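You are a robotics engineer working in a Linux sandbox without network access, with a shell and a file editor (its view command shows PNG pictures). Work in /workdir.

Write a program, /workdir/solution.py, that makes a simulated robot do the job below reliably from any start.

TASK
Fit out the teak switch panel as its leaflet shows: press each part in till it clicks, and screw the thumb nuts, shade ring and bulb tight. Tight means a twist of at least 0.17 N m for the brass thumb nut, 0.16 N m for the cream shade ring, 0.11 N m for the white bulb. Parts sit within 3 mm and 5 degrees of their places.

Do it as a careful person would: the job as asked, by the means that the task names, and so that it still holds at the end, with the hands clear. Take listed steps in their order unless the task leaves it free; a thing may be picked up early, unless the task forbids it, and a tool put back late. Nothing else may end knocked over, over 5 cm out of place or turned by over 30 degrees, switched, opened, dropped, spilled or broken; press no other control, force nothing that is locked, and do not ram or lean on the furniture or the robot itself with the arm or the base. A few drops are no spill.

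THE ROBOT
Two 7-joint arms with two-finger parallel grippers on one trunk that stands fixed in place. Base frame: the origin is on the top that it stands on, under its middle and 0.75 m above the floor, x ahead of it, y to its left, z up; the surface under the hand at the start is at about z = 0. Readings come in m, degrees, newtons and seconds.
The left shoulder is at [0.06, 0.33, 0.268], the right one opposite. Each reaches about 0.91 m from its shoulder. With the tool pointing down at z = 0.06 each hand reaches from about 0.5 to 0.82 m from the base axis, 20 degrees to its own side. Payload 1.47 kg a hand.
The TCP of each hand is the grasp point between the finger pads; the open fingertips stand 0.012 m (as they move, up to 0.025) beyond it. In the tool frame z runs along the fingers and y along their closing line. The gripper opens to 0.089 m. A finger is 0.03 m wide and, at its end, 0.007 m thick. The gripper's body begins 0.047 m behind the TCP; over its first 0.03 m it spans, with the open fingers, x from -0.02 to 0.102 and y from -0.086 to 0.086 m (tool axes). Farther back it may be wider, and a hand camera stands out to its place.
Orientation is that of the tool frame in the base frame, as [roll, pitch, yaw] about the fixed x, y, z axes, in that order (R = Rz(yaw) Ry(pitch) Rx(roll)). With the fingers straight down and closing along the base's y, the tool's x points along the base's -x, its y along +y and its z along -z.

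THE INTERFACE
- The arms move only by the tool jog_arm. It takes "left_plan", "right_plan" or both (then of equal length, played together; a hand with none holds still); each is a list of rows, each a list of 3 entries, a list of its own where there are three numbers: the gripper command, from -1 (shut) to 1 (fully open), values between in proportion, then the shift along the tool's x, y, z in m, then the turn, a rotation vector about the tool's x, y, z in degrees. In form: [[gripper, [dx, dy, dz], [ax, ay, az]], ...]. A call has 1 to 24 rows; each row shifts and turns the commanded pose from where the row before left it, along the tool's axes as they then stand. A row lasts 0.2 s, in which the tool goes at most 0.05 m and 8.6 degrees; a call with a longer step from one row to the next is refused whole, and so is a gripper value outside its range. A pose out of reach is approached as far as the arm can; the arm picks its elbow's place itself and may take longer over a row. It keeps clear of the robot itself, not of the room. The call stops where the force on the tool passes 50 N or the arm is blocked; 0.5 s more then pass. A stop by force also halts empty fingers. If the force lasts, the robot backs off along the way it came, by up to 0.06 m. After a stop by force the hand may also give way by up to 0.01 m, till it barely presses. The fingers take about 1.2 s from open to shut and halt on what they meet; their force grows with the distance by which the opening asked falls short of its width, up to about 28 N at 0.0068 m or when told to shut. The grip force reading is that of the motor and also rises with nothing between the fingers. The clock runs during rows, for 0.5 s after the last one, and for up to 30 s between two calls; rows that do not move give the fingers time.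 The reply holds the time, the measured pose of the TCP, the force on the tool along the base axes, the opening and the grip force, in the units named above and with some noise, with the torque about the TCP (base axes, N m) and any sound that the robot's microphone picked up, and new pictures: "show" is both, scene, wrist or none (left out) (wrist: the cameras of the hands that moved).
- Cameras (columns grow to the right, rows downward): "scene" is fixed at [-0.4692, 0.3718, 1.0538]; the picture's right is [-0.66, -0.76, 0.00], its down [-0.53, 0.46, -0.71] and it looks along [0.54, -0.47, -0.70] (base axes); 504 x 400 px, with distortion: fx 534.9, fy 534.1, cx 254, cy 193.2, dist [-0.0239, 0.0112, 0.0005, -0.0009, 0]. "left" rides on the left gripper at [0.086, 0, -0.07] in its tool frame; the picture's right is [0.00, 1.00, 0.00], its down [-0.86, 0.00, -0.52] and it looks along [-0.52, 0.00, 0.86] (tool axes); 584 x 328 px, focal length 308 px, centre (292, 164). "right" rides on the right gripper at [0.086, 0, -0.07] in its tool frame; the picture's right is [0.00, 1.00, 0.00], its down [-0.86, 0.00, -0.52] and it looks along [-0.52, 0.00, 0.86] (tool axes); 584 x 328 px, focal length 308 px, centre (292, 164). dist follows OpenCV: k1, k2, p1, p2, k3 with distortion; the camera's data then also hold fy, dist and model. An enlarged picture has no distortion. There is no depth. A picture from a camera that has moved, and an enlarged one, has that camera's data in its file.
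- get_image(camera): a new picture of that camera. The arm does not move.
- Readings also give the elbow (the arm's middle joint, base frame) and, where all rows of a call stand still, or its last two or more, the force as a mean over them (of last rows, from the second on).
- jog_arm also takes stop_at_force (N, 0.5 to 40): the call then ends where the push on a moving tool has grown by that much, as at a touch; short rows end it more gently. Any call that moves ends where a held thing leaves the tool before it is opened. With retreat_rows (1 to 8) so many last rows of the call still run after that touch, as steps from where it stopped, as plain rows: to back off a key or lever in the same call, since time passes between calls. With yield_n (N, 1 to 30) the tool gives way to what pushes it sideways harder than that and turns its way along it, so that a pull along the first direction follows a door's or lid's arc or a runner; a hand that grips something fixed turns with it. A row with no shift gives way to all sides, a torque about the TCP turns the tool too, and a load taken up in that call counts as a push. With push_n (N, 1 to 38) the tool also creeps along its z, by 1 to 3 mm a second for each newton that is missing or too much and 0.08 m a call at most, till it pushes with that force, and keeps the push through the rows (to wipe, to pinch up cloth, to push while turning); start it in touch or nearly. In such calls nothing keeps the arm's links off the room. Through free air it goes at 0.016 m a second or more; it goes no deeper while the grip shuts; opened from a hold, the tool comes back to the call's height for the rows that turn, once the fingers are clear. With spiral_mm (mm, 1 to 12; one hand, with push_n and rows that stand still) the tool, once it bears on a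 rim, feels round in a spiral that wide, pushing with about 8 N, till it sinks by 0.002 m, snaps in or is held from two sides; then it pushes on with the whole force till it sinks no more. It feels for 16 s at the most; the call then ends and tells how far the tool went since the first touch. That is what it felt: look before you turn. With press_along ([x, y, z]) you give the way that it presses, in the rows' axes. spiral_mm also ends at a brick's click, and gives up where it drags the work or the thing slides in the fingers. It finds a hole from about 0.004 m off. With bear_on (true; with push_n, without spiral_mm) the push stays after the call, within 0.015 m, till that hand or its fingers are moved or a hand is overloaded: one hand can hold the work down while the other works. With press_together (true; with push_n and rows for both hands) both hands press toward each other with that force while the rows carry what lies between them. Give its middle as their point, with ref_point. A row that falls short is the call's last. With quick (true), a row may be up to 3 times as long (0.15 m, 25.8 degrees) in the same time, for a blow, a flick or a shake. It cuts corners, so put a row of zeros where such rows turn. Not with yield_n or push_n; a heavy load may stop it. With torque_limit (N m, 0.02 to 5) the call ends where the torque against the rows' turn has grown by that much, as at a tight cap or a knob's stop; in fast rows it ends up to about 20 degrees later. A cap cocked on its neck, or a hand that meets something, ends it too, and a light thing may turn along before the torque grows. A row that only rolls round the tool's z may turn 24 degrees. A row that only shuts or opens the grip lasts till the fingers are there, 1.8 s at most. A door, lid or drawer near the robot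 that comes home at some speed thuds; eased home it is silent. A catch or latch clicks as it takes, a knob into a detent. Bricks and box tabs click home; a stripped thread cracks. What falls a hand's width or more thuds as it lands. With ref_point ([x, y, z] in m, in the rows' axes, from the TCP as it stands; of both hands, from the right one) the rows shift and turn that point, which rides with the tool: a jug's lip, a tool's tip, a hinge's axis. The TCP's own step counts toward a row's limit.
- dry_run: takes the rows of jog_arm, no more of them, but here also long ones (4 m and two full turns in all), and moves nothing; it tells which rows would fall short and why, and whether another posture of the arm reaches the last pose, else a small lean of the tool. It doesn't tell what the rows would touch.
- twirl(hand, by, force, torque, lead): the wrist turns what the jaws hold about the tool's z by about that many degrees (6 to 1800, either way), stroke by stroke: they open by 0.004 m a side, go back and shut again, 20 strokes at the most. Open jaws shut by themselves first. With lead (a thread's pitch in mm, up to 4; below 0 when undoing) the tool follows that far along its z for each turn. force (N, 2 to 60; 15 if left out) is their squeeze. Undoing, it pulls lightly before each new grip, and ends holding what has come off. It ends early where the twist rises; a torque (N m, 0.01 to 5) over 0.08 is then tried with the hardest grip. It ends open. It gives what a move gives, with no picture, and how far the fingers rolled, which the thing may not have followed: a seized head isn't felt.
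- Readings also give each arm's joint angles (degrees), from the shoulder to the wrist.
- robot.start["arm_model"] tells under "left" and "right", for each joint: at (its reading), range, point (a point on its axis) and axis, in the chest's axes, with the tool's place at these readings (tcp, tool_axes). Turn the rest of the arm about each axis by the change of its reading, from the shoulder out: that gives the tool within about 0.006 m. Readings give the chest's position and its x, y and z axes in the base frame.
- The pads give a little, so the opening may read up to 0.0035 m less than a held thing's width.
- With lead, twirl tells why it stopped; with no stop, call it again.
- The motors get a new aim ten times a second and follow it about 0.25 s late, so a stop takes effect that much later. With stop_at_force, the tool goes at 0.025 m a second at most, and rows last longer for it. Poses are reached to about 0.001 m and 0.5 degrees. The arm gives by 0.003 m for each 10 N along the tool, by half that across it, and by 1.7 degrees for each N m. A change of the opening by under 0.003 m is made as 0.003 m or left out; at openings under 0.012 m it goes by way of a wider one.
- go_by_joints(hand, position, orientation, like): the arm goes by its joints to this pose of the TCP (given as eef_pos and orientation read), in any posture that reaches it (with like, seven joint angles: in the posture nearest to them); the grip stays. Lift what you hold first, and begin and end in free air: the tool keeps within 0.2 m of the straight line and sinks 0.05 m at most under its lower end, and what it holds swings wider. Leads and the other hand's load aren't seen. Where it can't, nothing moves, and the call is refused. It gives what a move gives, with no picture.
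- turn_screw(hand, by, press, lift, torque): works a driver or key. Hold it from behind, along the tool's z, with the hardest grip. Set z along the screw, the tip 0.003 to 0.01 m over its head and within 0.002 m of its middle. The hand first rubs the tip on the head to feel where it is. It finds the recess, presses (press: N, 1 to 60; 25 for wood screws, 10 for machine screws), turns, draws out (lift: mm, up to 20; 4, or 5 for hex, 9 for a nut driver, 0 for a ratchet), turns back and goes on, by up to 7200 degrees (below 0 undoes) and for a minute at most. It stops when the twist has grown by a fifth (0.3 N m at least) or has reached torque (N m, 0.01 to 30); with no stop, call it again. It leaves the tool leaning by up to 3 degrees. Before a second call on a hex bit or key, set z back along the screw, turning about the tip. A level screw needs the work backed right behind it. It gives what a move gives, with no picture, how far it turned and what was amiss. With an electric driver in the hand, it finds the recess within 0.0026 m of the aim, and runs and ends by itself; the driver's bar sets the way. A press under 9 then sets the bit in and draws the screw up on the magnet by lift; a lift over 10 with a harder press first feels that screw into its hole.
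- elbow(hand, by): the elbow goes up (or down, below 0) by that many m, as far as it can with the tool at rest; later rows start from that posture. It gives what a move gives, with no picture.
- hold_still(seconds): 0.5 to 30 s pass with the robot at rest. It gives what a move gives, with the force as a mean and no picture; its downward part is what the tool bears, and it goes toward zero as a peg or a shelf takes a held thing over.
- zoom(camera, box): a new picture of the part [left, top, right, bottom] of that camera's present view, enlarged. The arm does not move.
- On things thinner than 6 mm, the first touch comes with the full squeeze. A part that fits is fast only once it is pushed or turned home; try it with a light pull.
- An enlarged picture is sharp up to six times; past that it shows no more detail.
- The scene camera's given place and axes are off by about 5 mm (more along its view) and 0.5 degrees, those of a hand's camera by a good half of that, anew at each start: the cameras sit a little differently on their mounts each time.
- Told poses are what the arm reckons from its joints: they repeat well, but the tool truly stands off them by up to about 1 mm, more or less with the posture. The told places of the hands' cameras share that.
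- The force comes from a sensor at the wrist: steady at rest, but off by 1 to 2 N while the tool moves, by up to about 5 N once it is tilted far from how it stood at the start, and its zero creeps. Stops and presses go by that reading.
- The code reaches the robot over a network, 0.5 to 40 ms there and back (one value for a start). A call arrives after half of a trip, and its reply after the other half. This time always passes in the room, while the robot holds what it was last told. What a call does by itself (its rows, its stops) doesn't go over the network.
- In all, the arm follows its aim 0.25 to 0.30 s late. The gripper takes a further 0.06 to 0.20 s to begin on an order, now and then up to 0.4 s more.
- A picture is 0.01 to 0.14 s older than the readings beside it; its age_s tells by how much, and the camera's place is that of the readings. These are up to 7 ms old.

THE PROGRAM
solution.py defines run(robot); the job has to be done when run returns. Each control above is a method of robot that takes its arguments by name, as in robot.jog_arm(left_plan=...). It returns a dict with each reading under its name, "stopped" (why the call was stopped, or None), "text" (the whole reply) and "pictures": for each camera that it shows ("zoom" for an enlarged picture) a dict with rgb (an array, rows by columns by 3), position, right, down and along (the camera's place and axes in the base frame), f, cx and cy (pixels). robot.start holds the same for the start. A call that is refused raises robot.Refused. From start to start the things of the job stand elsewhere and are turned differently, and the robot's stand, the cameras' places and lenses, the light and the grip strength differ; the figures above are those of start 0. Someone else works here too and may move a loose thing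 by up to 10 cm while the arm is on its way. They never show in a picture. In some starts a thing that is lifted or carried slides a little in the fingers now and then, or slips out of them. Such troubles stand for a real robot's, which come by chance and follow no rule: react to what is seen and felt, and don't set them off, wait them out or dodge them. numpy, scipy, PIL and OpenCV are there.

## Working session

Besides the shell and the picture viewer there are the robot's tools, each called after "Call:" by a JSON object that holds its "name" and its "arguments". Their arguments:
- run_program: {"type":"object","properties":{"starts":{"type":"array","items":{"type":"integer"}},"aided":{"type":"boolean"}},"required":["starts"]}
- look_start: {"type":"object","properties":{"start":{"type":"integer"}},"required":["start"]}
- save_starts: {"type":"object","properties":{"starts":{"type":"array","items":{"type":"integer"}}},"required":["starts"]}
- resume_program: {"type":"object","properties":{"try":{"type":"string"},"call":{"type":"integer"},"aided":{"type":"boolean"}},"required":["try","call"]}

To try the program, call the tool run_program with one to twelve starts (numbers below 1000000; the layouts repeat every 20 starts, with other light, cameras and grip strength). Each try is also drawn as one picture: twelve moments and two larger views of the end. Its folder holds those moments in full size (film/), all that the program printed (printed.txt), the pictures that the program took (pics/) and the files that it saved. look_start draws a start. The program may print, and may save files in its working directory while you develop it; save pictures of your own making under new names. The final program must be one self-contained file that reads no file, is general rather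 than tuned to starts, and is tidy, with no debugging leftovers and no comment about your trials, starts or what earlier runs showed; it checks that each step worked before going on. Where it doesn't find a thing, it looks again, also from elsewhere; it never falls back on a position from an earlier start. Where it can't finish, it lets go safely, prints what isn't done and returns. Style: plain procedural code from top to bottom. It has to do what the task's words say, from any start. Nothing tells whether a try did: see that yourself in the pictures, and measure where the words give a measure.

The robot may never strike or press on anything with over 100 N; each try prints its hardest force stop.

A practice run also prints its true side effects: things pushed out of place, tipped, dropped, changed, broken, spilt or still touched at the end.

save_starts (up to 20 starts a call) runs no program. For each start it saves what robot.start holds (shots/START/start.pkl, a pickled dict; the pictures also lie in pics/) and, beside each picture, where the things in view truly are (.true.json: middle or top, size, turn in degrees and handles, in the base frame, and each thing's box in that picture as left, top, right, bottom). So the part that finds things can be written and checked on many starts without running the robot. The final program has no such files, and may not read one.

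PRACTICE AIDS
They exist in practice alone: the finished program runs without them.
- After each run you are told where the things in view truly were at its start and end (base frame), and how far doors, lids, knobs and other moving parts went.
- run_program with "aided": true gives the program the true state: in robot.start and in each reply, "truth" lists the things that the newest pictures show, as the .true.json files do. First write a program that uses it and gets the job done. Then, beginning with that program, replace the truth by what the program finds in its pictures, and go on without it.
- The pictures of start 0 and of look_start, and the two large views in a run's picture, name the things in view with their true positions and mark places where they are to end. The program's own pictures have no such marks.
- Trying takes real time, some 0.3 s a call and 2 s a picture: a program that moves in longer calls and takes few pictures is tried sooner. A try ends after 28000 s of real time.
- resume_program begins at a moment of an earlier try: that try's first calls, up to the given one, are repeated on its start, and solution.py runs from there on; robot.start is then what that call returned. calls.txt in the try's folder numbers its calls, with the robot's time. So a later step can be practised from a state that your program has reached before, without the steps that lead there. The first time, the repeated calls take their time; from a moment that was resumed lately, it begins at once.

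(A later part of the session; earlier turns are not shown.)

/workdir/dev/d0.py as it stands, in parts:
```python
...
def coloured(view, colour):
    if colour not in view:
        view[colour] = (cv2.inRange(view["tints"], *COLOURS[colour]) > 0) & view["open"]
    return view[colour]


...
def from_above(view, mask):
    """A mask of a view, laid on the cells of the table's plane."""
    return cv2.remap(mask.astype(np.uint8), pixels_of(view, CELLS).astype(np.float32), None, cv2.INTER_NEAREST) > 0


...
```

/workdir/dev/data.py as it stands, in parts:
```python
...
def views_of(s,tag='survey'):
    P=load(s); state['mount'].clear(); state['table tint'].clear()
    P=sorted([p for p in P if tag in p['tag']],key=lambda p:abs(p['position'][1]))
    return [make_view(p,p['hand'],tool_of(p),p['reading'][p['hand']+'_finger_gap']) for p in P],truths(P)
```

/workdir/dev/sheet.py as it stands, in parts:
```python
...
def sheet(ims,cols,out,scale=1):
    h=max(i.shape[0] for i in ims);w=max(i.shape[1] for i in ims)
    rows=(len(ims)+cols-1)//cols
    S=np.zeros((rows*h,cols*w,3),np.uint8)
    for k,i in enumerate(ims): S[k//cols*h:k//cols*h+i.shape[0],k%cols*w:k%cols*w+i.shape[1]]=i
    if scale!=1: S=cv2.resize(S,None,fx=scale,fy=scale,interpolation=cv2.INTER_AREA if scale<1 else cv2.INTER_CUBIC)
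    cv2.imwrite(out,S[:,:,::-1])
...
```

```bash
cd /workdir/dev; cat v0.py d0.py
```

```text
from c0 import *

# ---------------------------------------------------------------- pictures


def told_camera(picture):
    camera = shift(*picture["position"])
    axes = np.stack([picture["right"], picture["down"], picture["along"]], 1)
    camera[:3, :3] = Rotation.from_matrix(axes).as_matrix()
    return camera


def pixels_of(view, points):
    local = carried(inverse(view["camera"]), points)
    return view["centre"] + view["f"] * local[..., :2] / np.maximum(local[..., 2:], 1e-3)


def places_of(view, pixels, height):
    """Where the rays through these pixels meet the level plane at that height."""
    rays = (np.asarray(pixels) - view["centre"]) / view["f"] @ view["camera"][:3, :2].T + view["camera"][:3, 2]
    eye = view["camera"][:3, 3]
    return eye + rays * (height - eye[2]) / np.minimum(rays[..., 2:], -0.01)


def in_picture(view, pixels, margin=3):
    return np.all((pixels > margin) & (pixels < np.array(view["tones"].shape[1::-1]) - 1 - margin), -1)


def silhouette(view, shape, pose):
    mask = np.zeros(view["tones"].shape[:2], np.uint8)
    for body in shape["bodies"]:
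        points = carried(pose, body["points"])
        points = points[carried(inverse(view["camera"]), points)[:, 2] > 0.01]
        if len(points) > 2:
            corners = np.clip(pixels_of(view, points), -4000, 4000) * 8
            cv2.fillConvexPoly(mask, cv2.convexHull(corners.astype(np.int32)), 1, shift=3)
    return mask


def grown(mask, pixels):
    size = 2 * int(abs(pixels)) + 1
    return (cv2.dilate if pixels > 0 else cv2.erode)(mask.astype(np.uint8), np.ones((size, size), np.uint8)) > 0


def make_view(picture, hand, tool, gap):
    """A picture with its camera, what of the robot stands in it, and its tints: how much lighter, warmer and greener
    than the table each pixel is."""
    rgb = picture["rgb"].astype(np.float32)
    state["mount"].setdefault(hand, inverse(tool) @ told_camera(picture))
    view = {"tones": cv2.GaussianBlur(np.sqrt(rgb + 4) * 16, (0, 0), 0.8), "hand": hand, "tool": tool,
            "camera": tool @ state["mount"][hand], "f": picture["f"],
            "centre": np.array([picture["cx"], picture["cy"]]) - 0.5, "robot": [(finger_shape(gap), tool)] + trunk()}
    view["rgb"] = picture["rgb"]  # DEV
    view["open"] = ~grown(sum(silhouette(view, *item) for item in view["robot"]), 2)
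    mixes = np.array([[1 / 3, 1 / 3, 1 / 3], [1, 0, -1], [-0.5, 1, -0.5]], np.float32)
    tints = np.log(cv2.GaussianBlur(rgb, (0, 0), 0.8) + 6) @ mixes.T
    samples = tints[::3, ::3][view["open"][::3, ::3]]
    table = state["table tint"].get(hand, np.median(samples, 0))
    for _ in range(4):
        alike = np.sum(((samples - table) / [0.5, 0.14, 0.035]) ** 2, 1) < 1
        if alike.mean() > 0.08:
            table = np.median(samples[alike], 0)
    state["table tint"].setdefault(hand, table)
    view["tints"] = tints - table.astype(np.float32)
    view["table"] = table  # DEV
    return view


# ---------------------------------------------------------------- fitting shapes to pictures


def hidden_by(shape, pose, eye, points, grow):
    """Which points have the shape, grown by so much, between them and the eye."""
    back = inverse(pose)
    eye, points = carried(back, eye), carried(back, points)
    rays = points - eye
    reach = np.clip(rays @ (shape["middle"] - eye) / np.sum(rays * rays, 1), 0, 1)
    near = np.linalg.norm(eye + rays * reach[:, None] - shape["middle"], axis=1) < shape["radius"] + 0.004
    hidden = np.zeros(len(points), bool)
    for body in shape["bodies"] if near.any() else []:
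        normals = body["planes"][:, :3]
        outside = normals @ eye + body["planes"][:, 3] - grow
        rate = rays[near] @ normals.T
        crossing = -outside / np.where(np.abs(rate) < 1e-12, 1e-12, rate)
        enters = np.where(rate < 0, crossing, 0).max(1)
        leaves = np.where(rate >= 0, crossing, 1).min(1)
        hidden[near] |= enters < np.minimum(leaves, 1)
    return hidden


def seen_edges(shape, pose, view, others=(), spacing=4.0):
    """Points along the shape's visible edges and the edges' directions, in the shape's own frame."""
    eye = view["camera"][:3, 3]
    start, end, left, right = shape["edges"].transpose(1, 0, 2)
    sight = carried(inverse(pose), eye) - (start + end) / 2
    distance = np.linalg.norm(sight, axis=1)
    faces_left, faces_right = np.sum(sight * left, 1) > 0, np.sum(sight * right, 1) > 0
    shown = (faces_left != faces_right) | (shape["sharp"] & faces_left)
    start, run, sight, distance = start[shown], (end - start)[shown], sight[shown], distance[shown]
    length = np.linalg.norm(np.cross(run, sight), axis=1) * view["f"] / distance ** 2
    ends = np.cumsum(length)
    at = np.arange(spacing / 2, length.sum(), spacing)
    edge = np.searchsorted(ends, at)
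    points = start[edge] + run[edge] * (1 - (ends[edge] - at) / length[edge])[:, None]
    world = carried(pose, points)
    keep = in_picture(view, pixels_of(view, world))
    for other, other_pose in [(shape, pose), *others]:
        if keep.any():
            keep[keep] = ~hidden_by(other, other_pose, eye, world[keep], other.get("halo", -0.15 * MM))
    return points[keep], (run / np.linalg.norm(run, axis=1)[:, None])[edge][keep]


def edge_pixels(view, pose, points, directions):
    """Where edge points lie in the picture, and the unit vectors across the edges there."""
    pixels = pixels_of(view, carried(pose, points))
    along = pixels_of(view, carried(pose, points + directions * 1e-4)) - pixels
    along /= np.linalg.norm(along, axis=1)[:, None] + 1e-12
    return pixels, np.stack([-along[:, 1], along[:, 0]], 1)


def nearest_edges(view, pixels, across, reach):
    """For each point, how far across the nearest clear edge lies (px) and how clear it is (0 to 1)."""
    half = int(np.ceil(2 * reach)) + 3
    steps = np.arange(-half, half + 1.0)
    along = np.stack([across[:, 1], -across[:, 0]], 1)
    lines = pixels[:, None] + across[:, None] * steps[None, :, None]
    profile = sum(cv2.remap(view["tones"], (lines + along[:, None] * side).astype(np.float32), None,
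                            cv2.INTER_LINEAR, borderMode=cv2.BORDER_REPLICATE) for side in (-1.5, 0, 1.5)) / 3
    slope = np.linalg.norm(profile[:, 2:] - profile[:, :-2], axis=2) / 2
    before, here, after = slope[:, :-2], slope[:, 1:-1], slope[:, 2:]
    offsets = steps[2:-2] + np.clip((before - after) / (2 * (before - 2 * here + after) - 1e-6), -0.5, 0.5)
    clear = np.where((here > before) & (here >= after), here ** 2 / (here ** 2 + 6.0 ** 2), 0)
    best = np.argmax(clear * np.exp(-0.5 * (offsets / reach) ** 2), 1)
    rows = np.arange(len(pixels))
    return offsets[rows, best], clear[rows, best]


def fit_edges(sights, arrange, count, reaches):
    """Finds the count amounts (1 is a likely size) for which arrange(amounts) lays all edges on those in the pictures.

    A sight is a shape, a view and what may hide it; arrange gives for each its pose as seen from the view's camera.
    Returns the amounts, the share of the edges that the pictures show, and the number of edge points.
    """
    amounts = np.zeros(count)
    for number, reach in enumerate(reaches):
        poses = arrange(amounts)
        if number % 2 == 0:
            edges = [seen_edges(shape, pose, view, others) for (shape, view, others), pose in zip(sights, poses)]
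        nudged = [arrange(amounts + 1e-3 * unit) for unit in np.eye(count)]
        rows = []
        for k, ((_, view, _), (points, directions)) in enumerate(zip(sights, edges)):
            if len(points) > 3:
                pixels, across = edge_pixels(view, poses[k], points, directions)
                rates = [np.sum((pixels_of(view, carried(moved[k], points)) - pixels) * across, 1) * 1e3 for moved in nudged]
                rows.append(np.stack([*nearest_edges(view, pixels, across, reach), *rates], 1))
        if not rows:
            return amounts, 0.0, 0
        rows = np.vstack(rows)
        offsets, clear, rates = rows[:, 0], rows[:, 1], rows[:, 2:]
        change = np.zeros(count)
        for _ in range(3):
            weights = 0.5 * clear / (1 + ((offsets - rates @ change) / (0.6 * reach)) ** 2) ** 2 / reach ** 2
            change = np.linalg.solve(rates.T @ (rates * weights[:, None]) + np.eye(count),
                                     rates.T @ (weights * offsets) - amounts)
        amounts = amounts + change
    return amounts, np.mean(clear * np.exp(-0.5 * (offsets / 1.5) ** 2)), len(rows)


def free_pose(shape, pose, spread, axes=np.eye(4)):
    """A function from amounts to poses. spread is how far the pose may be off in three shifts (mm) and three turns
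    (degrees), about the shape's middle and along the axes; there is an amount for each that isn't 0."""
    steps = np.diag(np.array(spread) * np.repeat([MM, np.pi / 180], 3))[np.array(spread) > 0]
    frame = shift(*carried(pose, shape["middle"]))
    frame[:3, :3] = axes[:3, :3]
    inside = inverse(frame) @ pose
    return lambda amounts: frame @ step_pose(amounts @ steps) @ inside


def fit_shape(shape, pose, views, spread, others=(), reaches=(4, 3, 2, 1.5, 1, 1), axes=np.eye(4)):
    """Moves a shape onto the edges in some views. Returns its pose, the share of its edges shown, and their number."""
    posed = free_pose(shape, pose, spread, axes)
    amounts, share, number = fit_edges([(shape, view, [*view["robot"], *others]) for view in views],
                                       lambda amounts: [posed(amounts)] * len(views), np.count_nonzero(spread), reaches)
    return posed(amounts), share, number
from v0 import *

# ---------------------------------------------------------------- finding things

PAD = 170


def coloured(view, colour):
    if colour not in view:
        view[colour] = (cv2.inRange(view["tints"], *COLOURS[colour]) > 0) & view["open"]
    return view[colour]


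def edge_maps(view):
    """For eight directions, how clear an edge across it is at each pixel (0 to 100), with a blank rim."""
    if "edges" not in view:
        dx, dy = (cv2.Sobel(view["tones"], cv2.CV_32F, *order) / 8 for order in ((1, 0), (0, 1)))
        slopes = [np.sum((dx * np.cos(a) + dy * np.sin(a)) ** 2, 2) for a in np.arange(8) * np.pi / 8]
        maps = [np.where(view["open"], slopes[k] / (slopes[k] + 2 * slopes[k - 4] + 36), 0.3) for k in range(8)]
        view["edges"] = np.stack([np.pad(100 * cv2.GaussianBlur(clear, (0, 0), 1), PAD, constant_values=30)
                                  for clear in maps]).astype(np.int16)
    return view["edges"]


def slide_shape(shape, pose, view, span):
    """Slides a shape by up to span pixels to where the picture's edges match best. Returns the match and the pose."""
    middle = carried(pose, shape["middle"])
    size = shape["radius"] * view["f"] / np.linalg.norm(middle - view["camera"][:3, 3])
    points, directions = seen_edges(shape, pose, view, spacing=max(3.0, size / 8))
    if len(points) < 8:
        return 0.0, pose
    pixels, across = edge_pixels(view, pose, points, directions)
    ways = np.round(np.arctan2(across[:, 1], across[:, 0]) / (np.pi / 8)).astype(int) % 8
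    maps, stride = edge_maps(view), 1 + span // 40
    total = sum(maps[way, v - span:v + span + 1:stride, u - span:u + span + 1:stride]
                for way, (u, v) in zip(ways[:300], np.round(pixels).astype(int) + PAD))
    row, column = np.unravel_index(total.argmax(), total.shape)
    place = places_of(view, pixels_of(view, middle) + np.array([column, row]) * stride - span, middle[2])
    return total.max() / len(ways[:300]) / 100, shift(*(place - middle)) @ pose


def middle_of(thing):
    return carried(thing["pose"], thing["shape"]["middle"])


def shows(view, thing, margin=0):
    pixel = pixels_of(view, middle_of(thing))
    return in_picture(view, pixel, margin) and view["open"][int(pixel[1]), int(pixel[0])]


def covers(views, things):
    """For each view, which pixels show these things."""
    return [grown(sum((silhouette(view, thing["shape"], thing["pose"]) for thing in things), 0 * view["open"]), 1)
            for view in views]


def likeness(thing, views, taken):
    """How well a thing's colour fills its outline in the views and stays within it (0 to 1)."""
    kind = KINDS[thing["kind"]]
    counts = np.zeros(5)
    for view, hidden in zip(views, taken):
        outline, free = silhouette(view, thing["shape"], thing["pose"]), view["open"] & ~hidden
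        inner, rim = grown(outline, -1) & free, grown(outline, 5) & ~grown(outline, 1) & free
        own = coloured(view, kind["colour"])
        counts += [np.count_nonzero(mask) for mask in (inner, inner & own, rim, rim & own, inner & coloured(view, "blue"))]
    inner, filled, rim, spilt, blue = counts
    dotted = thing["kind"] == "fuse carrier" and thing["pose"][2, 2] > 0.9
    dots = 1 if (blue > 0.015 * inner) == dotted else 0.6
    return min(1, filled / (inner + 1) / kind.get("solid", 0.9)) * (1 - spilt / (rim + 1)) * dots


def deck_under(place, things):
    """The height of what there is to stand on at this place."""
    heights = [0.0]
    for thing in things:
        if "deck" in KINDS.get(thing["kind"], {}):
            if np.all(np.abs(carried(inverse(thing["pose"]), place)[:2]) < thing["shape"]["high"][:2]):
                heights.append(thing["pose"][2, 3] + KINDS[thing["kind"]]["deck"] * MM)
    return max(heights)


def guesses_at(name, view, pixel, span, known):
    """The best matching poses of a kind of thing near a pixel, a few for each way it can lie."""
    shape = KINDS[name]["shape"]
    found = []
    for rest, headings in RESTS[name]:
        height = carried(rest, shape["middle"])[2]
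        deck = 0 if "deck" in KINDS[name] else deck_under(places_of(view, pixel, height + 0.01), known)
        spot = shift(*places_of(view, pixel, height + deck)[:2], deck)
        slid = sorted((slide_shape(shape, spot @ turn("z", angle) @ rest, view, span) for angle in headings),
                      key=lambda guess: -guess[0])
        found += slid[:2]
    best = max(match for match, _ in found)
    return [pose for match, pose in found if match > max(0.25, 0.8 * best)]


def rated(name, pose, views, taken):
    """A thing of this kind fitted to the views from this pose on, with how sure that is."""
    thing = {"kind": name, "shape": KINDS[name]["shape"], "pose": pose}
    thing["pose"], share, _ = fit_shape(thing["shape"], pose, views, (6, 6, 0, 0, 0, 8), reaches=(3, 2, 1.5, 1))
    thing["share"] = share  # DEV
    thing["sure"] = share * likeness(thing, views, taken) * (1 if pose[2, 2] > 0.9 else 0.92)
    return thing


def colour_peaks(view, name, hidden):
    """Pixels round which enough of a kind's colour lies, with the kind's radius there in pixels."""
    kind = KINDS[name]
    radius = kind["shape"]["radius"] * view["f"] / (view["camera"][2, 3] - 0.02) * -view["camera"][2, 2]
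    mass = cv2.GaussianBlur((coloured(view, kind["colour"]) & ~hidden).astype(np.float32), (0, 0), 0.45 * radius)
    peaks = []
    while mass.max() > 0.3 * kind.get("solid", 1) and len(peaks) < 12:
        row, column = np.unravel_index(mass.argmax(), mass.shape)
        peaks.append(np.array([column, row], float))
        cv2.circle(mass, (int(column), int(row)), int(1.2 * radius), 0, -1)
    return peaks, radius


def find_flat(name, views):
    """The board, the rack or the strip, from views that look straight down; None if it isn't there."""
    found = []
    for view in views:
        own = [other for other in views if other["hand"] == view["hand"]]
        for pixel in colour_peaks(view, name, ~view["open"])[0][:2]:
            pixel = np.clip(pixel, view["centre"] - [150, 20], view["centre"] + [150, 20])
            for pose in guesses_at(name, view, pixel, 150, []):
                found.append(rated(name, pose, own, [~other["open"] for other in own]))
    best = max(found, key=lambda thing: thing["sure"], default=None)
    return best if best and best["sure"] > 0.35 else None


def overlap(one, other):
    """Whether two things would stand in each other."""
    return any(clearance(carried(a["pose"], (a["shape"]["points"] + a["shape"]["middle"]) / 2), [(b["shape"], b["pose"])], 0.01) < 0
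               for a, b in ((one, other), (other, one)))


def find_parts(names, views, known, hidden):
    """All that looks like one of these kinds outside the hidden pixels, the surest first, none in another."""
    found = []
    for view, mask in zip(views, hidden):
        for name in names:
            peaks, radius = colour_peaks(view, name, mask)
            for pixel in peaks:
                for pose in guesses_at(name, view, pixel, int(0.7 * radius) + 2, known):
                    found.append(rated(name, pose, [view], [mask]))
    kept = []
    for thing in sorted(found, key=lambda thing: -thing["sure"]):
        rival = [other for other in kept if np.linalg.norm(middle_of(thing) - middle_of(other)) < 0.06 and overlap(thing, other)]  # DEV
        if rival and thing["sure"] > 0.1 and (rival[0]["kind"] != thing["kind"] or abs(rival[0]["pose"][2, 2] - thing["pose"][2, 2]) > 0.3):  # DEV
            rival[0].setdefault("rival", thing)  # DEV
        if thing["sure"] > 0.2 and not rival:
            kept.append(thing)
    return kept


# ---------------------------------------------------------------- a map of the table

CELL = 0.003
CELLS = np.stack([*np.meshgrid(np.arange(-0.03, 0.72, CELL), np.arange(-1.1, 0.8, CELL), indexing="ij")], -1)
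CELLS = np.dstack([CELLS, 0 * CELLS[..., 0]])


def from_above(view, mask):
    """A mask of a view, laid on the cells of the table's plane."""
    return cv2.remap(mask.astype(np.uint8), pixels_of(view, CELLS).astype(np.float32), None, cv2.INTER_NEAREST) > 0


def patches(mask, least):
    """The cell places of each connected patch of at least that area (m2)."""
    count, labels = cv2.connectedComponents(mask.astype(np.uint8))
    return [CELLS[labels == k] for k in np.flatnonzero(np.bincount(labels.ravel()) * CELL ** 2 > least) if k > 0]


def clutter(points):
    return {"kind": "clutter", "shape": make_shape([points]), "pose": np.eye(4)}


def find_stands(views):
    """The leaflets on their sloping stands: wide white sheets that rise from the far side of the table."""
    white = np.any([from_above(view, coloured(view, "white")) for view in views], 0)
    bare = np.any([from_above(view, coloured(view, "table")) for view in views], 0)
    stands = []
    for places in patches(grown(grown(white & ~bare & (CELLS[..., 0] > 0.35), 2), -2), 0.01):
        rows, counts = np.unique(places[:, 0], return_counts=True)
        front = rows[np.argmax(counts > 0.5 * np.percentile(counts, 70))] - CELL
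        foot = places[np.abs(places[:, 0] - front - 0.01) < 0.008, 1]
        low, high = foot.min(), foot.max()
        ahead = (np.abs(CELLS[..., 0] - front + 0.06) < 0.05) & (CELLS[..., 1] > low) & (CELLS[..., 1] < high)
        if high - low > 0.08 and bare[ahead].mean() > 0.15:
            stands.append(clutter(np.array([[front + x, y, z] for y in (low, high)
                                            for x, z in ((0, 0), (0, 0.01), (0.145, 0.26), (0.25, 0))])))
    return stands
```

```bash
cd /workdir/dev; cat data.py t6.py t5.py sheet.py mk.sh; echo ------; cat x3.py x4.py w1.py
```

```text
import glob,pickle,sys,os
os.environ['OMP_NUM_THREADS']='1'
from v0 import *
from sheet import sheet
np.set_printoptions(precision=3,suppress=True,linewidth=170)
for h in HANDS: state['shoulder'][h]=np.array([0.06,0.33 if h=='left' else -0.33,0.268])
RUNS={}
for d in sorted(glob.glob('/workdir/runs/018_*')+glob.glob('/workdir/runs/019_*')+glob.glob('/workdir/runs/020_*')):
    if os.path.exists(d+'/shots.pkl'): RUNS[int(d.split('start')[1])]=d
def load(s): return pickle.load(open(RUNS[s]+'/shots.pkl','rb'))
TN={'red ind':'red module','white sw':'white module','brown sw':'brown module','black bell':'bell module','cream cover':'cover strip','brass thumb':'thumb nut','porcelain':'fuse carrier','white so':'white socket','brown so':'brown socket','cream shade':'shade ring','grey reg':'regulator','white bulb':'bulb','black reg':'knob','black char':'charger','green night':'night light','teak':'board'}
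def kind_of(n):
    for k,v in TN.items():
        if n.startswith(k): return v
    return n
def truths(P):
    T={}
    for p in P:
        for t in p['truth'] or []: T[t['name'],tuple(np.round(t['centre'],2))]=dict(t,kind=kind_of(t['name']))
    return list(T.values())
def tool_of(p):
    r=p['reading'];h=p['hand'];T=shift(*r[h+'_eef_pos']);T[:3,:3]=Rotation.from_euler('xyz',r[h+'_orientation'],degrees=True).as_matrix();return T
def overlay(view,items,others=(),scale=1,color=(0,255,0)):
    im=cv2.resize(np.ascontiguousarray(view['rgb']),None,fx=scale,fy=scale,interpolation=cv2.INTER_CUBIC)
    for sh,pose in items:
        pts,d=seen_edges(sh,pose,view,others,spacing=3/scale)
        for u,v in (pixels_of(view,carried(pose,pts))+0.5)*scale-0.5: im[int(round(v)),int(round(u))]=color
    return im

def views_of(s,tag='survey'):
    P=load(s); state['mount'].clear(); state['table tint'].clear()
    P=sorted([p for p in P if tag in p['tag']],key=lambda p:abs(p['position'][1]))
    return [make_view(p,p['hand'],tool_of(p),p['reading'][p['hand']+'_finger_gap']) for p in P],truths(P)
from data import *
from d0 import *
import time,collections
for s in eval(sys.argv[1]):
    V,T=views_of(s); t0=time.time()
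    f=f'/workdir/tmp/flat{s}.pkl'
    if not os.path.exists(f): pickle.dump([find_flat(n,V) for n in ('board','rack','cover strip')],open(f,'wb'))
    K=pickle.load(open(f,'rb')); t0=time.time()
    S=find_stands(V)
    bare=np.any([from_above(view, coloured(view, "table")) for view in V], 0)
    hid=covers(V,S+K[:1])
    F=find_parts([n for n in KINDS if 'deck' not in KINDS[n]],V,K,hid)
    pickle.dump((K,S,F),open(f'/workdir/tmp/found{s}.pkl','wb'))
    print('==',s,round(time.time()-t0,1),'stands',[(x['shape']['low'][:2].round(3).tolist(),x['shape']['high'][1].round(3)) for x in S])
    need=collections.Counter(n for st in STEPS for n,_ in st); need['cover strip']=0; lo=[]
    for th in F:
        m=middle_of(th); tt=min(T,key=lambda t:np.linalg.norm(m-t['centre'])); d=np.linalg.norm(m-tt['centre'])
        need[th['kind']]-=1; r=th.get('rival'); tilt=np.degrees(np.arccos(th['pose'][2,2]))
        bad=d<0.02 and (tt['kind']!=th['kind'] or abs(tilt-tt['tilt'])>25 or d>0.008 or (KINDS[th['kind']]['turns'] and tilt<5 and abs((heading(th['pose'][:3,0])-tt['yaw']+45)%90-45)>6))
        if need[th['kind']]>=0: lo.append(th['sure'])
        if bad or need[th['kind']]<0 and th['sure']>0.33 or (need[th['kind']]>=0 and (th['sure']<0.45 or r and r['sure']>0.88*th['sure'] and (r['kind']!=th['kind'] or KINDS[r['kind']]['turns']) or (d>0.02 and tilt>5))):
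            print('  ','BAD' if bad else 'extra' if need[th['kind']]<0 else 'weak',th['kind'],m,f"tilt {tilt:.0f} sure {th['sure']:.2f} sh {th['share']:.2f}",r and f"rival {r['kind']} {r['pose'][2,2]:.0f} {r['sure']:.2f}",d<0.02 and (tt['kind'],tt['tilt'],round(d*1000)))
    if +need: print('   MISSING',+need)
from data import *
from d0 import *
import time
for s in eval(sys.argv[1]):
    V,T=views_of(s); t0=time.time(); out=[]
    for name in ('board','rack','cover strip'):
        th=find_flat(name,V); tt=[t for t in T if t['kind']==name]
        m=middle_of(th); yaw=heading(th['pose'][:3,0])
        out.append(f"{name[:5]} {th['sure']:.2f} {th['share']:.2f} "+(f"d {np.round((m-tt[0]['centre'])[:2]*1000)} {(yaw-tt[0]['yaw']+90)%360-90:.0f}" if tt else f"{m[:2]} {yaw:.0f}"))
    print(s,round(time.time()-t0,1),*out,sep=' | ')
import sys,pickle,numpy as np,cv2
def sheet(ims,cols,out,scale=1):
    h=max(i.shape[0] for i in ims);w=max(i.shape[1] for i in ims)
    rows=(len(ims)+cols-1)//cols
    S=np.zeros((rows*h,cols*w,3),np.uint8)
    for k,i in enumerate(ims): S[k//cols*h:k//cols*h+i.shape[0],k%cols*w:k%cols*w+i.shape[1]]=i
    if scale!=1: S=cv2.resize(S,None,fx=scale,fy=scale,interpolation=cv2.INTER_AREA if scale<1 else cv2.INTER_CUBIC)
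    cv2.imwrite(out,S[:,:,::-1])
if __name__=='__main__':
    P=pickle.load(open(sys.argv[1]+'/shots.pkl','rb'))
    sel=eval(sys.argv[2]) if len(sys.argv)>2 else range(len(P))
    ims=[]
    for k in sel:
        i=np.ascontiguousarray(P[k]['rgb']).copy(); cv2.putText(i,f"{k} {P[k]['tag']}",(4,14),0,0.5,(0,255,255),1); ims.append(i)
    sheet(ims,int(sys.argv[3]) if len(sys.argv)>3 else 3,'/workdir/tmp/sheet.png',float(sys.argv[4]) if len(sys.argv)>4 else 1)
    print(len(P))
#!/bin/bash
cd /workdir/dev
cat g0.py r0.py k1.py p0.py c0.py x3.py $@ | grep -v '^from [a-z][0-9] import' > ../solution.py
------
from c0 import *
np.set_printoptions(precision=4,suppress=True,linewidth=160)
import pickle
LOG=open('log.txt','w')
def log(*a): print(*a,file=LOG,flush=True)
def trace(control,a):
    r=state['reading']
    h=a.get('hand') or ('left' if 'left_plan' in a else 'right')
    extra=[l[:330] for l in r['text'].split('\n') if not l.startswith(('left_','right_','chest','clock','stops so')) and 'joints allow' not in l and 'force on the tool changed' not in l]
    f=lambda v,n=1:' '.join(f'{x:.{n}f}' for x in v)
    opt={k:(v if not isinstance(v,list) else np.round(v,2).tolist()) for k,v in a.items() if k not in('hand','left_plan','right_plan','position','orientation','like')}
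    log(f"  t{r['clock']:.0f}",control[:3],h[0],f(np.array(r[h+'_eef_pos'])*1000),'|',f(r[h+'_orientation']),'F',f(r[h+'_wrist_force']),'T',f(r[h+'_wrist_torque'],2),'g',r[h+'_finger_gap'],r[h+'_grasp_force'],'q',f(r[h+'_joint angles'],0),opt or '','STOP' if r['stopped'] else '',extra or '')
def down(x,y,z,cam,tilt=0): return shift(x,y,z)@turn('z',cam)@turn('y',tilt)@turn('x',180)
SHOTS=[]
def shot(h,tag,box=None):
    robot=state['robot']
    a=robot.get_image(camera=h) if box is None else robot.zoom(camera=h,box=[float(v) for v in box])
    p=dict(a['pictures'][h if box is None else 'zoom'])
    p.update(tag=tag,hand=h,truth=a.get('truth'),reading={k:v for k,v in state['reading'].items() if k not in('pictures','text','truth','arm_model')})
    SHOTS.append(p); return p
def dump(): pickle.dump(SHOTS,open('shots.pkl','wb'))
def begin(robot):
    state.update(robot=robot,reading=robot.start)
    for h in HANDS:
        state['aim'][h]=tool_pose(h);state['grip'][h]=float(np.clip(finger_gap(h)/WIDEST*2-1,-1,1)) if robot.start[h+'_grasp_force']<10 else -1.0
        state['shoulder'][h]=np.array([0.06,0.33 if h=='left' else -0.33,0.268])
def truth(name,r=None):
    return [(t['name'][:9],t['centre'],t['yaw'],t['tilt']) for t in (r or state['reading'])['truth'] if name in t['name']]
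def travel(h,goal):
    p=route(h,state['aim'][h],goal)
    assert in_reach(h,p),'no route'
    assert jog(h,p),'stopped'
def park(h):
    g=down(0.16,0.68,0.28,90) if h=='left' else down(0.16,-0.68,0.28,-90)
    if apart(g,tool_pose(h))[0]>0.01: travel(h,g)
def use(h): park('left' if h=='right' else 'right')
def grasp(az,ztip,w,tilt=0):
    "tool in the part frame; lowest finger corner at ztip"
    a=np.radians(tilt); s=np.sign(tilt)
    return turn('z',az)@shift(-s*0.016*np.cos(a)*min(abs(tilt)/45,1),0,ztip+0.016*abs(np.sin(a)))@turn('y',tilt)@turn('x',180)@shift(z=-tip_reach(w))
def pick(h,P,G,w,spare=0.012,name=None,mid=(0,0,0)):
    use(h)
    state['grip'][h]=float(2*(w+spare)/WIDEST-1)
    for k in range(3):
        T=P@G
        travel(h,T@shift(z=-0.11))
        c=carried(P,mid)
        L=[np.array(t['centre'])-c for t in shot(h,'look')['truth'] if name in t['name']]
        d=min(L,key=lambda d:np.hypot(*d[:2])) if L else np.zeros(3)
        if np.hypot(*d[:2])<0.002: break
        print('MOVED',d); P=shift(d[0],d[1],0)@P
    assert jog(h,[T@shift(z=-0.03)],rest=0)
    assert jog(h,[T],stop_at_force=5),'touched'
    set_fingers(h,0)
    assert abs(finger_gap(h)-w)<0.005,'empty'
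def hover(h,Q,G,above,look=None):
    travel(h,raised(Q@G,above+0.03)); assert jog(h,[raised(Q@G,above)],pace=0.015)
    print('seat z',(Q@G)[2,3])
    if look: shot(h,look)
def along(h): return (-tool_pose(h)[2,:3]).tolist()
def press(h,Q,G,rim=0.012,f=20):
    jog(h,[raised(Q@G,-0.002)],pace=0.004,rest=0,stop_at_force=6)
    if tool_pose(h)[2,3]>(Q@G)[2,3]+rim: hold(h,10,push_n=f,spiral_mm=5,press_along=along(h))
    else: hold(h,6,push_n=f,press_along=along(h))
def release(h,w,look=None,up=0.07):
    set_fingers(h,w+0.01); jog(h,[raised(tool_pose(h),up)])
    if look: return shot(h,look)
def at(x,y,yaw): return shift(x,y,0)@turn('z',yaw)
B=at(0.275,-0.35,-90)
def seat(x,y,z,yaw=0): return B@shift(x*MM,y*MM,z*MM)@turn('z',yaw)
NAME={'red module':'red ind','white module':'white sw','brown module':'brown sw','bell module':'bell','cover strip':'strip','thumb nut':'brass thumb','fuse carrier':'fuse','white socket':'white so','brown socket':'brown so','shade ring':'shade','regulator':'regulator mod','bulb':'bulb','knob':'knob','charger':'charger','night light':'night'}
BUSY=['right']
def choose(th,seat,screw):
    for n,pl in enumerate(seat_plans(th,seat,BUSY[0],screw)):
        h=pl['hand']; use(h); BUSY[0]=h
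        a=pl['pick']; b=pl['goal']@pl['hold']
        if in_reach(h,route(h,state['aim'][h],a@shift(z=-0.11))+[a]+route(h,a,b)):
            print('PLAN',n,h,round(pl['cost'],1),pl['width'],pl['opening'],'slant',round(slant(a)),round(slant(b))); return pl
        assert n<30
def fetch(th,seat,screw=False):
    for k in range(3):
        pl=choose(th,seat,screw); h=pl['hand']; T=pl['pick']
        state['grip'][h]=float(2*pl['opening']/WIDEST-1)
        travel(h,T@shift(z=-0.11))
        c=carried(th['pose'],th['shape']['middle'])
        L=[np.array(t['centre'])-c for t in shot(h,'look '+th['kind'])['truth'] if NAME[th['kind']] in t['name']]
        d=min(L,key=lambda d:np.hypot(*d[:2])) if L else np.zeros(3)
        if np.hypot(*d[:2])<0.002: break
        print('MOVED',d); th['pose']=shift(d[0],d[1],0)@th['pose']
    assert jog(h,[T@shift(z=-0.03)],rest=0)
    assert jog(h,[T],stop_at_force=5),'touched'
    set_fingers(h,0)
    assert abs(finger_gap(h)-pl['width'])<0.005,'empty'
    pl['hold']=inverse(th['pose'])@tool_pose(h) if 0 else pl['hold']
    return pl
def setup(robot,first):
    begin(robot)
    W=state['things']=world0()
    for th,(k,p) in zip(W[:first],STEPS): th['pose']=B@shift(*np.array(p)*MM)
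    return W
def foot(pl): return (tool_pose(pl['hand'])@inverse(pl['hold']))[2,3]/MM
def do_press(th,p,f=20,up=0.07):
    seat=B@shift(*np.array(p)*MM); e=KINDS[th['kind']]['entry']*MM
    pl=fetch(th,seat); h=pl['hand']
    hover(h,pl['goal'],pl['hold'],e+0.006,'over '+th['kind'])
    press(h,pl['goal'],pl['hold'],rim=e-0.004,f=f); print('FOOT',foot(pl))
    s=release(h,pl['width'],'after '+th['kind'],up); print(truth(NAME[th['kind']],s),truth('board',s)); th['pose']=seat
def top_press(h,seat,top,cam,tilt=0,f=30):
    use(h); state['grip'][h]=-1.0
    T=down(seat[0,3],seat[1,3],seat[2,3]+top*MM,cam,tilt)@shift(z=-tip_reach(0))
    travel(h,raised(T,0.02))
    jog(h,[raised(T,-0.002)],pace=0.004,rest=0,stop_at_force=5)
    hold(h,8,push_n=f,press_along=along(h)); print('above seat',(tool_pose(h)[2,3]-T[2,3])/MM)
    jog(h,[raised(tool_pose(h),0.03)])
def press(h,Q,G,rim=0.012,f=28):
    jog(h,[raised(Q@G,-0.002)],pace=0.004,rest=0,stop_at_force=6)
    hold(h,6,push_n=min(f,12),press_along=along(h))
    if tool_pose(h)[2,3]>(Q@G)[2,3]+rim: hold(h,10,push_n=f,spiral_mm=3,press_along=along(h))
    elif f>12: hold(h,6,push_n=f,press_along=along(h))
def do_screw(th,p,lead,torque,n=8,by=1800,force=15,after=None):
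    seat=B@shift(*np.array(p)*MM); e=KINDS[th['kind']]['entry']*MM
    pl=fetch(th,seat,True); h=pl['hand']
    hover(h,pl['goal'],pl['hold'],e+0.006,'over '+th['kind'])
    jog(h,[pl['goal']@pl['hold']],pace=0.004,rest=0,stop_at_force=4); print('FOOT',foot(pl))
    hold(h,6,push_n=6); print('FOOT',foot(pl)); shot(h,'on')
    for k in range(n):
        r=call('twirl',hand=h,by=by,force=force,torque=torque,lead=lead); print('FOOT',foot(pl),truth(NAME[th['kind']],shot(h,'twirled')))
        state['grip'][h]=2*finger_gap(h)/WIDEST-1; state['aim'][h]=tool_pose(h)
        if r['stopped']: break
    if after: after(h)
    jog(h,[raised(tool_pose(h),0.07)]); s=shot(h,'after');print(truth(NAME[th['kind']],s),truth('board',s)); th['pose']=seat

def curve(h,n,step):
    set_fingers(h,0); y0=heading(tool_pose(h)[:3,0]); out=[]
    for k in range(n):
        r=state['reading']=state['robot'].jog_arm(**{h+'_plan':[[-1,[0,0,0],[0,0,step]]]+still_rows(h,2)})
        out.append(f"{(y0-heading(tool_pose(h)[:3,0])+180)%360-180:.0f}:{r[h+'_wrist_torque'][2]:.2f}"+('!'+r['text'].split('heard')[1][:20] if 'heard' in r['text'] else ''))
        if 'heard' in r['text']: break
    print('CURVE',' '.join(out)); state['aim'][h]=tool_pose(h)
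    set_fingers(h,finger_gap(h)+0.012)
from c0 import *
def at(x,y,yaw): return shift(x,y,0)@turn('z',yaw)
def world0():
    T=[('red module',at(.264,.019,26)),('white module',at(.382,-.08,74)),('white module',at(.119,-.204,97)),('brown module',at(.34,-.154,-92)),('white module',at(.153,-.106,3)),('brown module',at(.271,-.145,-11)),('bell module',at(.356,.083,132)),
    ('cover strip',at(.428,-.274,-98)),('thumb nut',at(.178,.121,0)),('thumb nut',at(.172,-.035,0)),('fuse carrier',at(.541,-.037,-150)),('fuse carrier',at(.44,.096,-32)),('white socket',at(.049,-.712,125)),('brown socket',at(.227,-.652,60)),
    ('shade ring',at(.472,-.744,0)),('regulator',at(.084,-.451,65)),('bulb',at(.272,-.756,0)),('knob',at(.151,-.634,0)),('charger',shift(.316,-.573,.011)@turn('z',119)@turn('x',90)@shift(0,0,-.03)),('night light',at(.423,-.494,33))]
    L=[dict(kind=k,shape=KINDS[k]['shape'],pose=p) for k,p in T]
    leaf=make_shape([np.array([[x,y,z] for y in(-.21,.21) for x,z in((0,0),(.15,.25),(.2,0))])])
    return L+[dict(kind='board',shape=BOARD,pose=at(.275,-.35,-90)),dict(kind='rack',shape=RACK,pose=at(.417,-.651,-90)),dict(kind='leaflet',shape=leaf,pose=at(.48,-.33,0))]
LEANS=[0,-12,12,-22,22,-32,32,-40,40,-45,45,-50,50]
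def seat_plans(thing,seat,busy,screw):
    n=KINDS[thing['kind']]['turns']
    def goals(hand,grasp):
        return [(seat@turn('z',a),0) for a in np.arange(0,360,360/n if n else 30)]
    return ranked_plans(thing,grasps(thing,[0] if screw else LEANS,seat),goals,busy)
```

```bash
cd /workdir; cat dev/e13.py dev/e14.py; ls runs; ls tmp | head -50; ps aux | grep python | head
```

```text
import traceback
NOM=np.eye(4); NOM[:3,3]=.0862,0,-.07; NOM[:3,:3]=Rotation.from_matrix(np.array([[0,1,0],[-.856,0,-.517],[-.517,0,.856]]).T).as_matrix()
def cam_at(x,y,z,cam,tilt=-31):
    T=down(0,0,0,cam,tilt); return shift(*(np.array([x,y,z])-(T@NOM)[:3,3]))@T
def aimed(p,d,cam,tilt):
    T=down(0,0,0,cam,tilt); C=T@NOM; return shift(*(np.array(p)-C[:3,2]*d-C[:3,3]))@T
FULL=[0,0,584,328]
def go(h,g):
    p=route(h,state['aim'][h],g,height=0.25)
    if not in_reach(h,p): print('NO ROUTE'); return False
    if not jog(h,p,rest=2): print('SHORT',apart(g,tool_pose(h)))
    ease(h)
    return True
def by_joints(h,g):
    p=easiest_posture(h,g)
    if p is None: return False
    q0=np.array(state['reading'][h+'_joint angles']); t=state['reading']['clock']
    try: call('go_by_joints',hand=h,position=g[:3,3].tolist(),orientation=Rotation.from_matrix(g[:3,:3]).as_euler('xyz',degrees=True).tolist(),like=p['joints'].tolist())
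    except state['robot'].Refused as e:
        print('REF',h[0],q0.round(),p['joints'].round(),str(e)[:100]); return False
    log('BYJ',h[0],q0.round(),p['joints'].round(),np.round(state['reading'][h+'_joint angles']),round(state['reading']['clock']-t,1),apart(g,tool_pose(h)))
    return True
def ease(h):
    p=easiest_posture(h,tool_pose(h))
    if p is not None and abs(p['joints'][2]-state['reading'][h+'_joint angles'][2])>25: by_joints(h,state['aim'][h])
def run(robot):
    begin(robot)
    if abs(state['reading']['right_joint angles'][2])>45: by_joints('right',down(.42,-.45,.33,-40))
    go('right',cam_at(.31,-.84,.40,-90))
    for y in (0.04,0.27,0.50):
        if go('left',cam_at(.31,y,.40,-90)): shot('left',f'survey {y}',FULL)
    go('left',down(0.16,0.68,0.28,90))
    for y in (-.84,-.62,-.40,-.17):
        if go('right',cam_at(.31,y,.40,-90)): shot('right',f'survey {y}',FULL)
    b=[t for s in SHOTS for t in s['truth'] if 'teak' in t['name']][0]['centre']
    h='right' if b[1]<-0.1 else 'left'
    if h=='left': go('right',down(0.16,-0.68,0.28,-90))
    br=heading(np.array(b[:2])-state['shoulder'][h][:2])
    for cam,tilt in ((br-80,-10),(br,0),(br+80,-10)):
        if go(h,aimed(b,0.27,cam,tilt)): shot(h,f'board',FULL)
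    br=heading(np.array([.56,b[1]])-state['shoulder'][h][:2])
    if go(h,aimed([.53,b[1],.08],0.33,br-110*np.sign(br+1e-3)*-1,0)): shot(h,'leaflet',[100,0,484,216])
    dump()
import traceback
NOM=np.eye(4); NOM[:3,3]=.0862,0,-.07; NOM[:3,:3]=Rotation.from_matrix(np.array([[0,1,0],[-.856,0,-.517],[-.517,0,.856]]).T).as_matrix()
def cam_at(x,y,z,cam,tilt=-31):
    T=down(0,0,0,cam,tilt); return shift(*(np.array([x,y,z])-(T@NOM)[:3,3]))@T
def aimed(p,d,cam,tilt):
    T=down(0,0,0,cam,tilt); C=T@NOM; return shift(*(np.array(p)-C[:3,2]*d-C[:3,3]))@T
FULL=[0,0,584,328]
def go(h,g):
    p=route(h,state['aim'][h],g,height=0.25)
    if not in_reach(h,p): print('NO ROUTE'); return False
    if not jog(h,p,rest=2): print('SHORT',apart(g,tool_pose(h)))
    ease(h)
    return True
def by_joints(h,g):
    p=easiest_posture(h,g)
    if p is None: return False
    q0=np.array(state['reading'][h+'_joint angles']); t=state['reading']['clock']
    try: call('go_by_joints',hand=h,position=g[:3,3].tolist(),orientation=Rotation.from_matrix(g[:3,:3]).as_euler('xyz',degrees=True).tolist(),like=p['joints'].tolist())
    except state['robot'].Refused as e:
        print('REF',h[0],q0.round(),p['joints'].round(),str(e)[:100]); return False
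    log('BYJ',h[0],q0.round(),p['joints'].round(),np.round(state['reading'][h+'_joint angles']),round(state['reading']['clock']-t,1),apart(g,tool_pose(h)))
    return True
def ease(h):
    p=easiest_posture(h,tool_pose(h))
    if p is not None and abs(p['joints'][2]-state['reading'][h+'_joint angles'][2])>25: by_joints(h,state['aim'][h])
def mech(robot):
    W=setup(robot,0); h='right'
    for n in (12,15,17,18):
        print('=====',n,STEPS[n])
        try: do_press(W[n],STEPS[n][1])
        except AssertionError:
            traceback.print_exc(limit=-1); set_fingers(h,finger_gap(h)+0.01); jog(h,[raised(tool_pose(h),0.1)])
    travel(h,down(0.33,-0.35,0.25,0)); shot(h,'end'); dump()
def run(robot):
    if abs(robot.start['right_eef_pos'][0]-0.187)<0.002: return mech(robot)
    begin(robot)
    if abs(state['reading']['right_joint angles'][2])>45: by_joints('right',down(.42,-.45,.33,-40))
    go('right',cam_at(.31,-.84,.40,-90))
    for y in (0.04,0.27,0.50):
        if go('left',cam_at(.31,y,.40,-90)): shot('left',f'survey {y}',FULL)
    go('left',down(0.16,0.68,0.28,90))
    for y in (-.84,-.62,-.40,-.17):
        if go('right',cam_at(.31,y,.40,-90)): shot('right',f'survey {y}',FULL)
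    b=[t for s in SHOTS for t in s['truth'] if 'teak' in t['name']][0]['centre']
    h='right' if b[1]<-0.1 else 'left'
    if h=='left': go('right',down(0.16,-0.68,0.28,-90))
    br=heading(np.array(b[:2])-state['shoulder'][h][:2])
    for cam,tilt in ((br-80,-10),(br,0),(br+80,-10)):
        if go(h,aimed(b,0.27,cam,tilt)): shot(h,f'board',FULL)
    br=heading(np.array([.56,b[1]])-state['shoulder'][h][:2])
    if go(h,aimed([.53,b[1],.08],0.33,br-110*np.sign(br+1e-3)*-1,0)): shot(h,'leaflet',[100,0,484,216])
    dump()
002_start1
003_start0
004_start0
005_start0
006_start0
007_start0
008_start0
009_start0
010_start0
011_start0
012_start0
013_start0
014_start0
015_start0
016_start0
017_start0
018_start1
018_start15
018_start4
018_start8
019_start0
019_start11
019_start16
019_start2
019_start24
019_start3
019_start6
019_start9
020_start0
020_start10
020_start12
020_start13
020_start14
020_start17
020_start18
020_start19
020_start5
020_start7
PB.pkl
a.png
b.png
c.png
fix0.pkl
flat0.pkl
flat1.pkl
flat10.pkl
flat11.pkl
flat12.pkl
flat13.pkl
flat14.pkl
flat15.pkl
flat16.pkl
flat17.pkl
flat18.pkl
flat19.pkl
flat2.pkl
flat24.pkl
flat3.pkl
flat4.pkl
flat5.pkl
flat6.pkl
flat7.pkl
flat8.pkl
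flat9.pkl
found0.pkl
found1.pkl
found10.pkl
found11.pkl
found12.pkl
found13.pkl
found14.pkl
found15.pkl
found16.pkl
found17.pkl
found18.pkl
found19.pkl
found2.pkl
found3.pkl
found4.pkl
found5.pkl
found6.pkl
found7.pkl
found8.pkl
found9.pkl
leaf0.png
leaf1.png
leaf2.png
left0.png
agent     3479  0.0  0.0   4320  2652 ?        S    08:43   0:00 grep python
```

```bash
kill 3369; cd /workdir/dev; cat > t7.py <<'E'
from data import *
s=int(sys.argv[1])
V,T=views_of(s)
V.sort(key=lambda v:(v['hand'],-v['camera'][1,3]))
sheet([v['rgb'] for v in V],3,'/workdir/tmp/sheet.png')
E
OMP_NUM_THREADS=1 python3 t7.py 0
```

```text
bash: kill: (3369) - No such process
```

View /workdir/tmp/sheet.png

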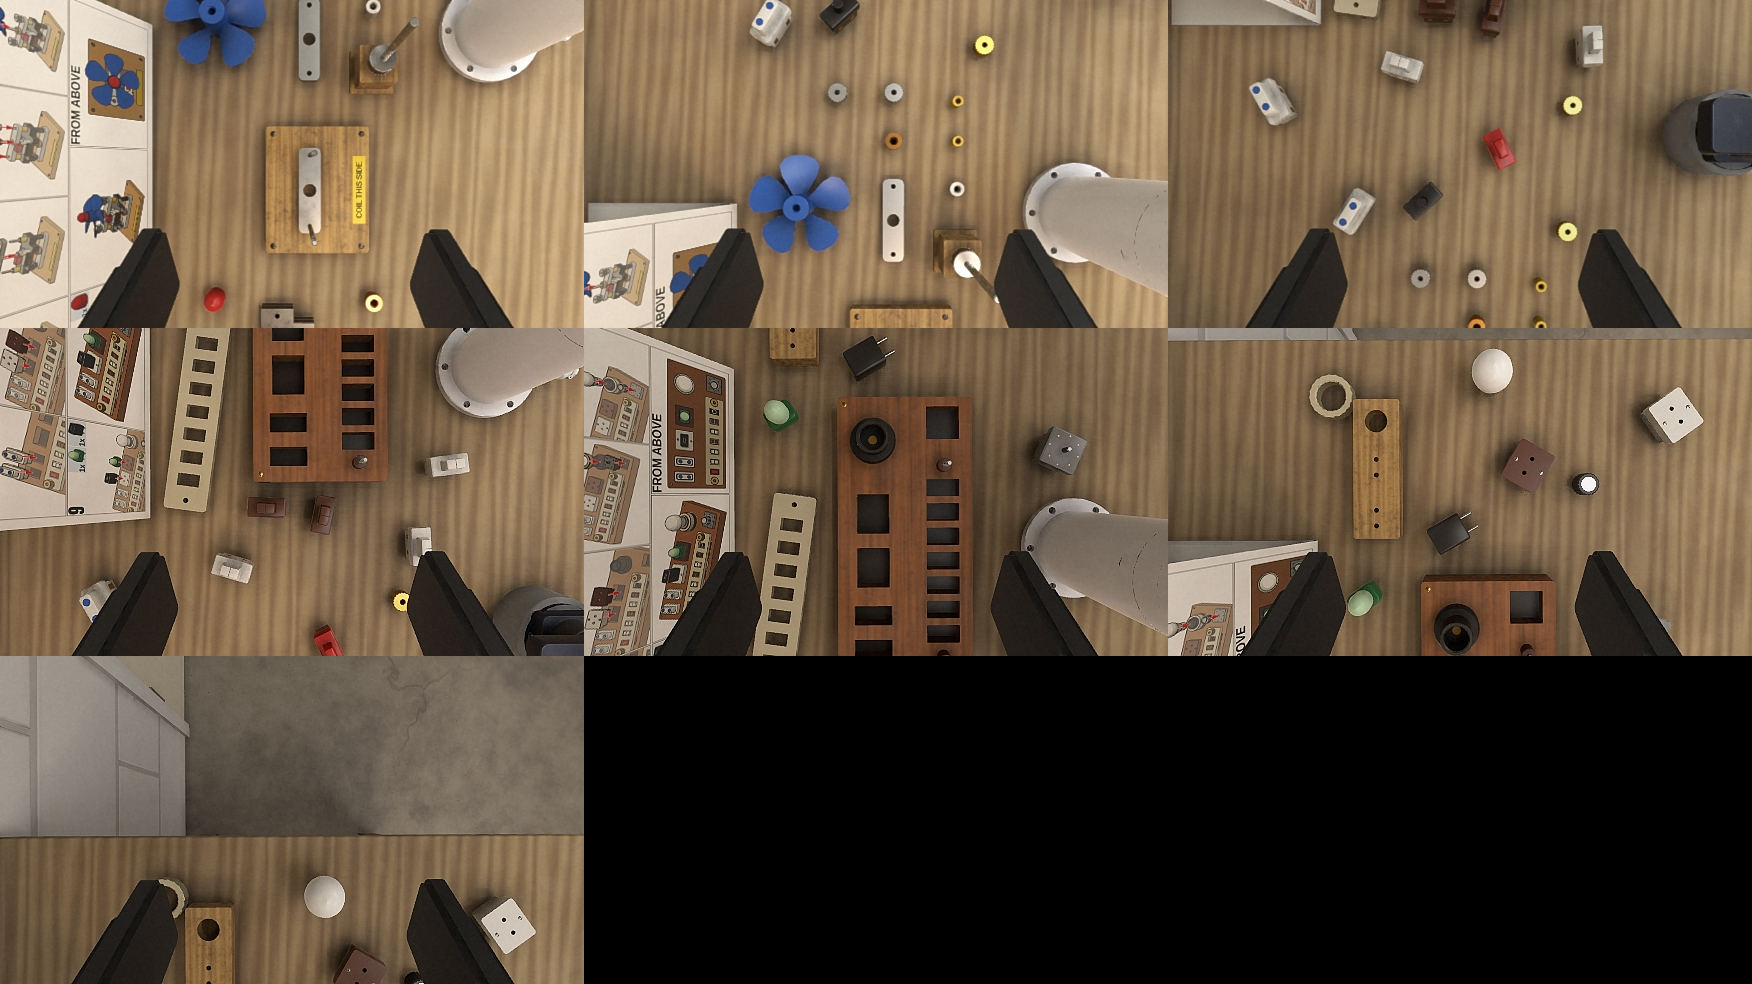

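```bash
cd /workdir/dev; cat > t7.py <<'E'
from data import *
from d0 import *
ims=[]
for s in eval(sys.argv[1]):
    V,T=views_of(s)
    white = np.any([from_above(view, coloured(view, "white")) for view in V], 0)
    bare = np.any([from_above(view, coloured(view, "table")) for view in V], 0)
    seen = np.any([from_above(view, view['open']) for view in V], 0)
    im=np.zeros(white.shape+(3,),np.uint8); im[seen]=60; im[bare]=(160,120,60); im[white&~bare]=255; im[white&bare]=(200,200,120)
    im=np.ascontiguousarray(im[::-1,::-1]); cv2.putText(im,str(s),(4,20),0,0.7,(0,255,255),2)
    ims.append(im)
sheet(ims,3,'/workdir/tmp/sheet.png')
E
OMP_NUM_THREADS=1 python3 t7.py 'range(12)'
```

```text
(no output)
```

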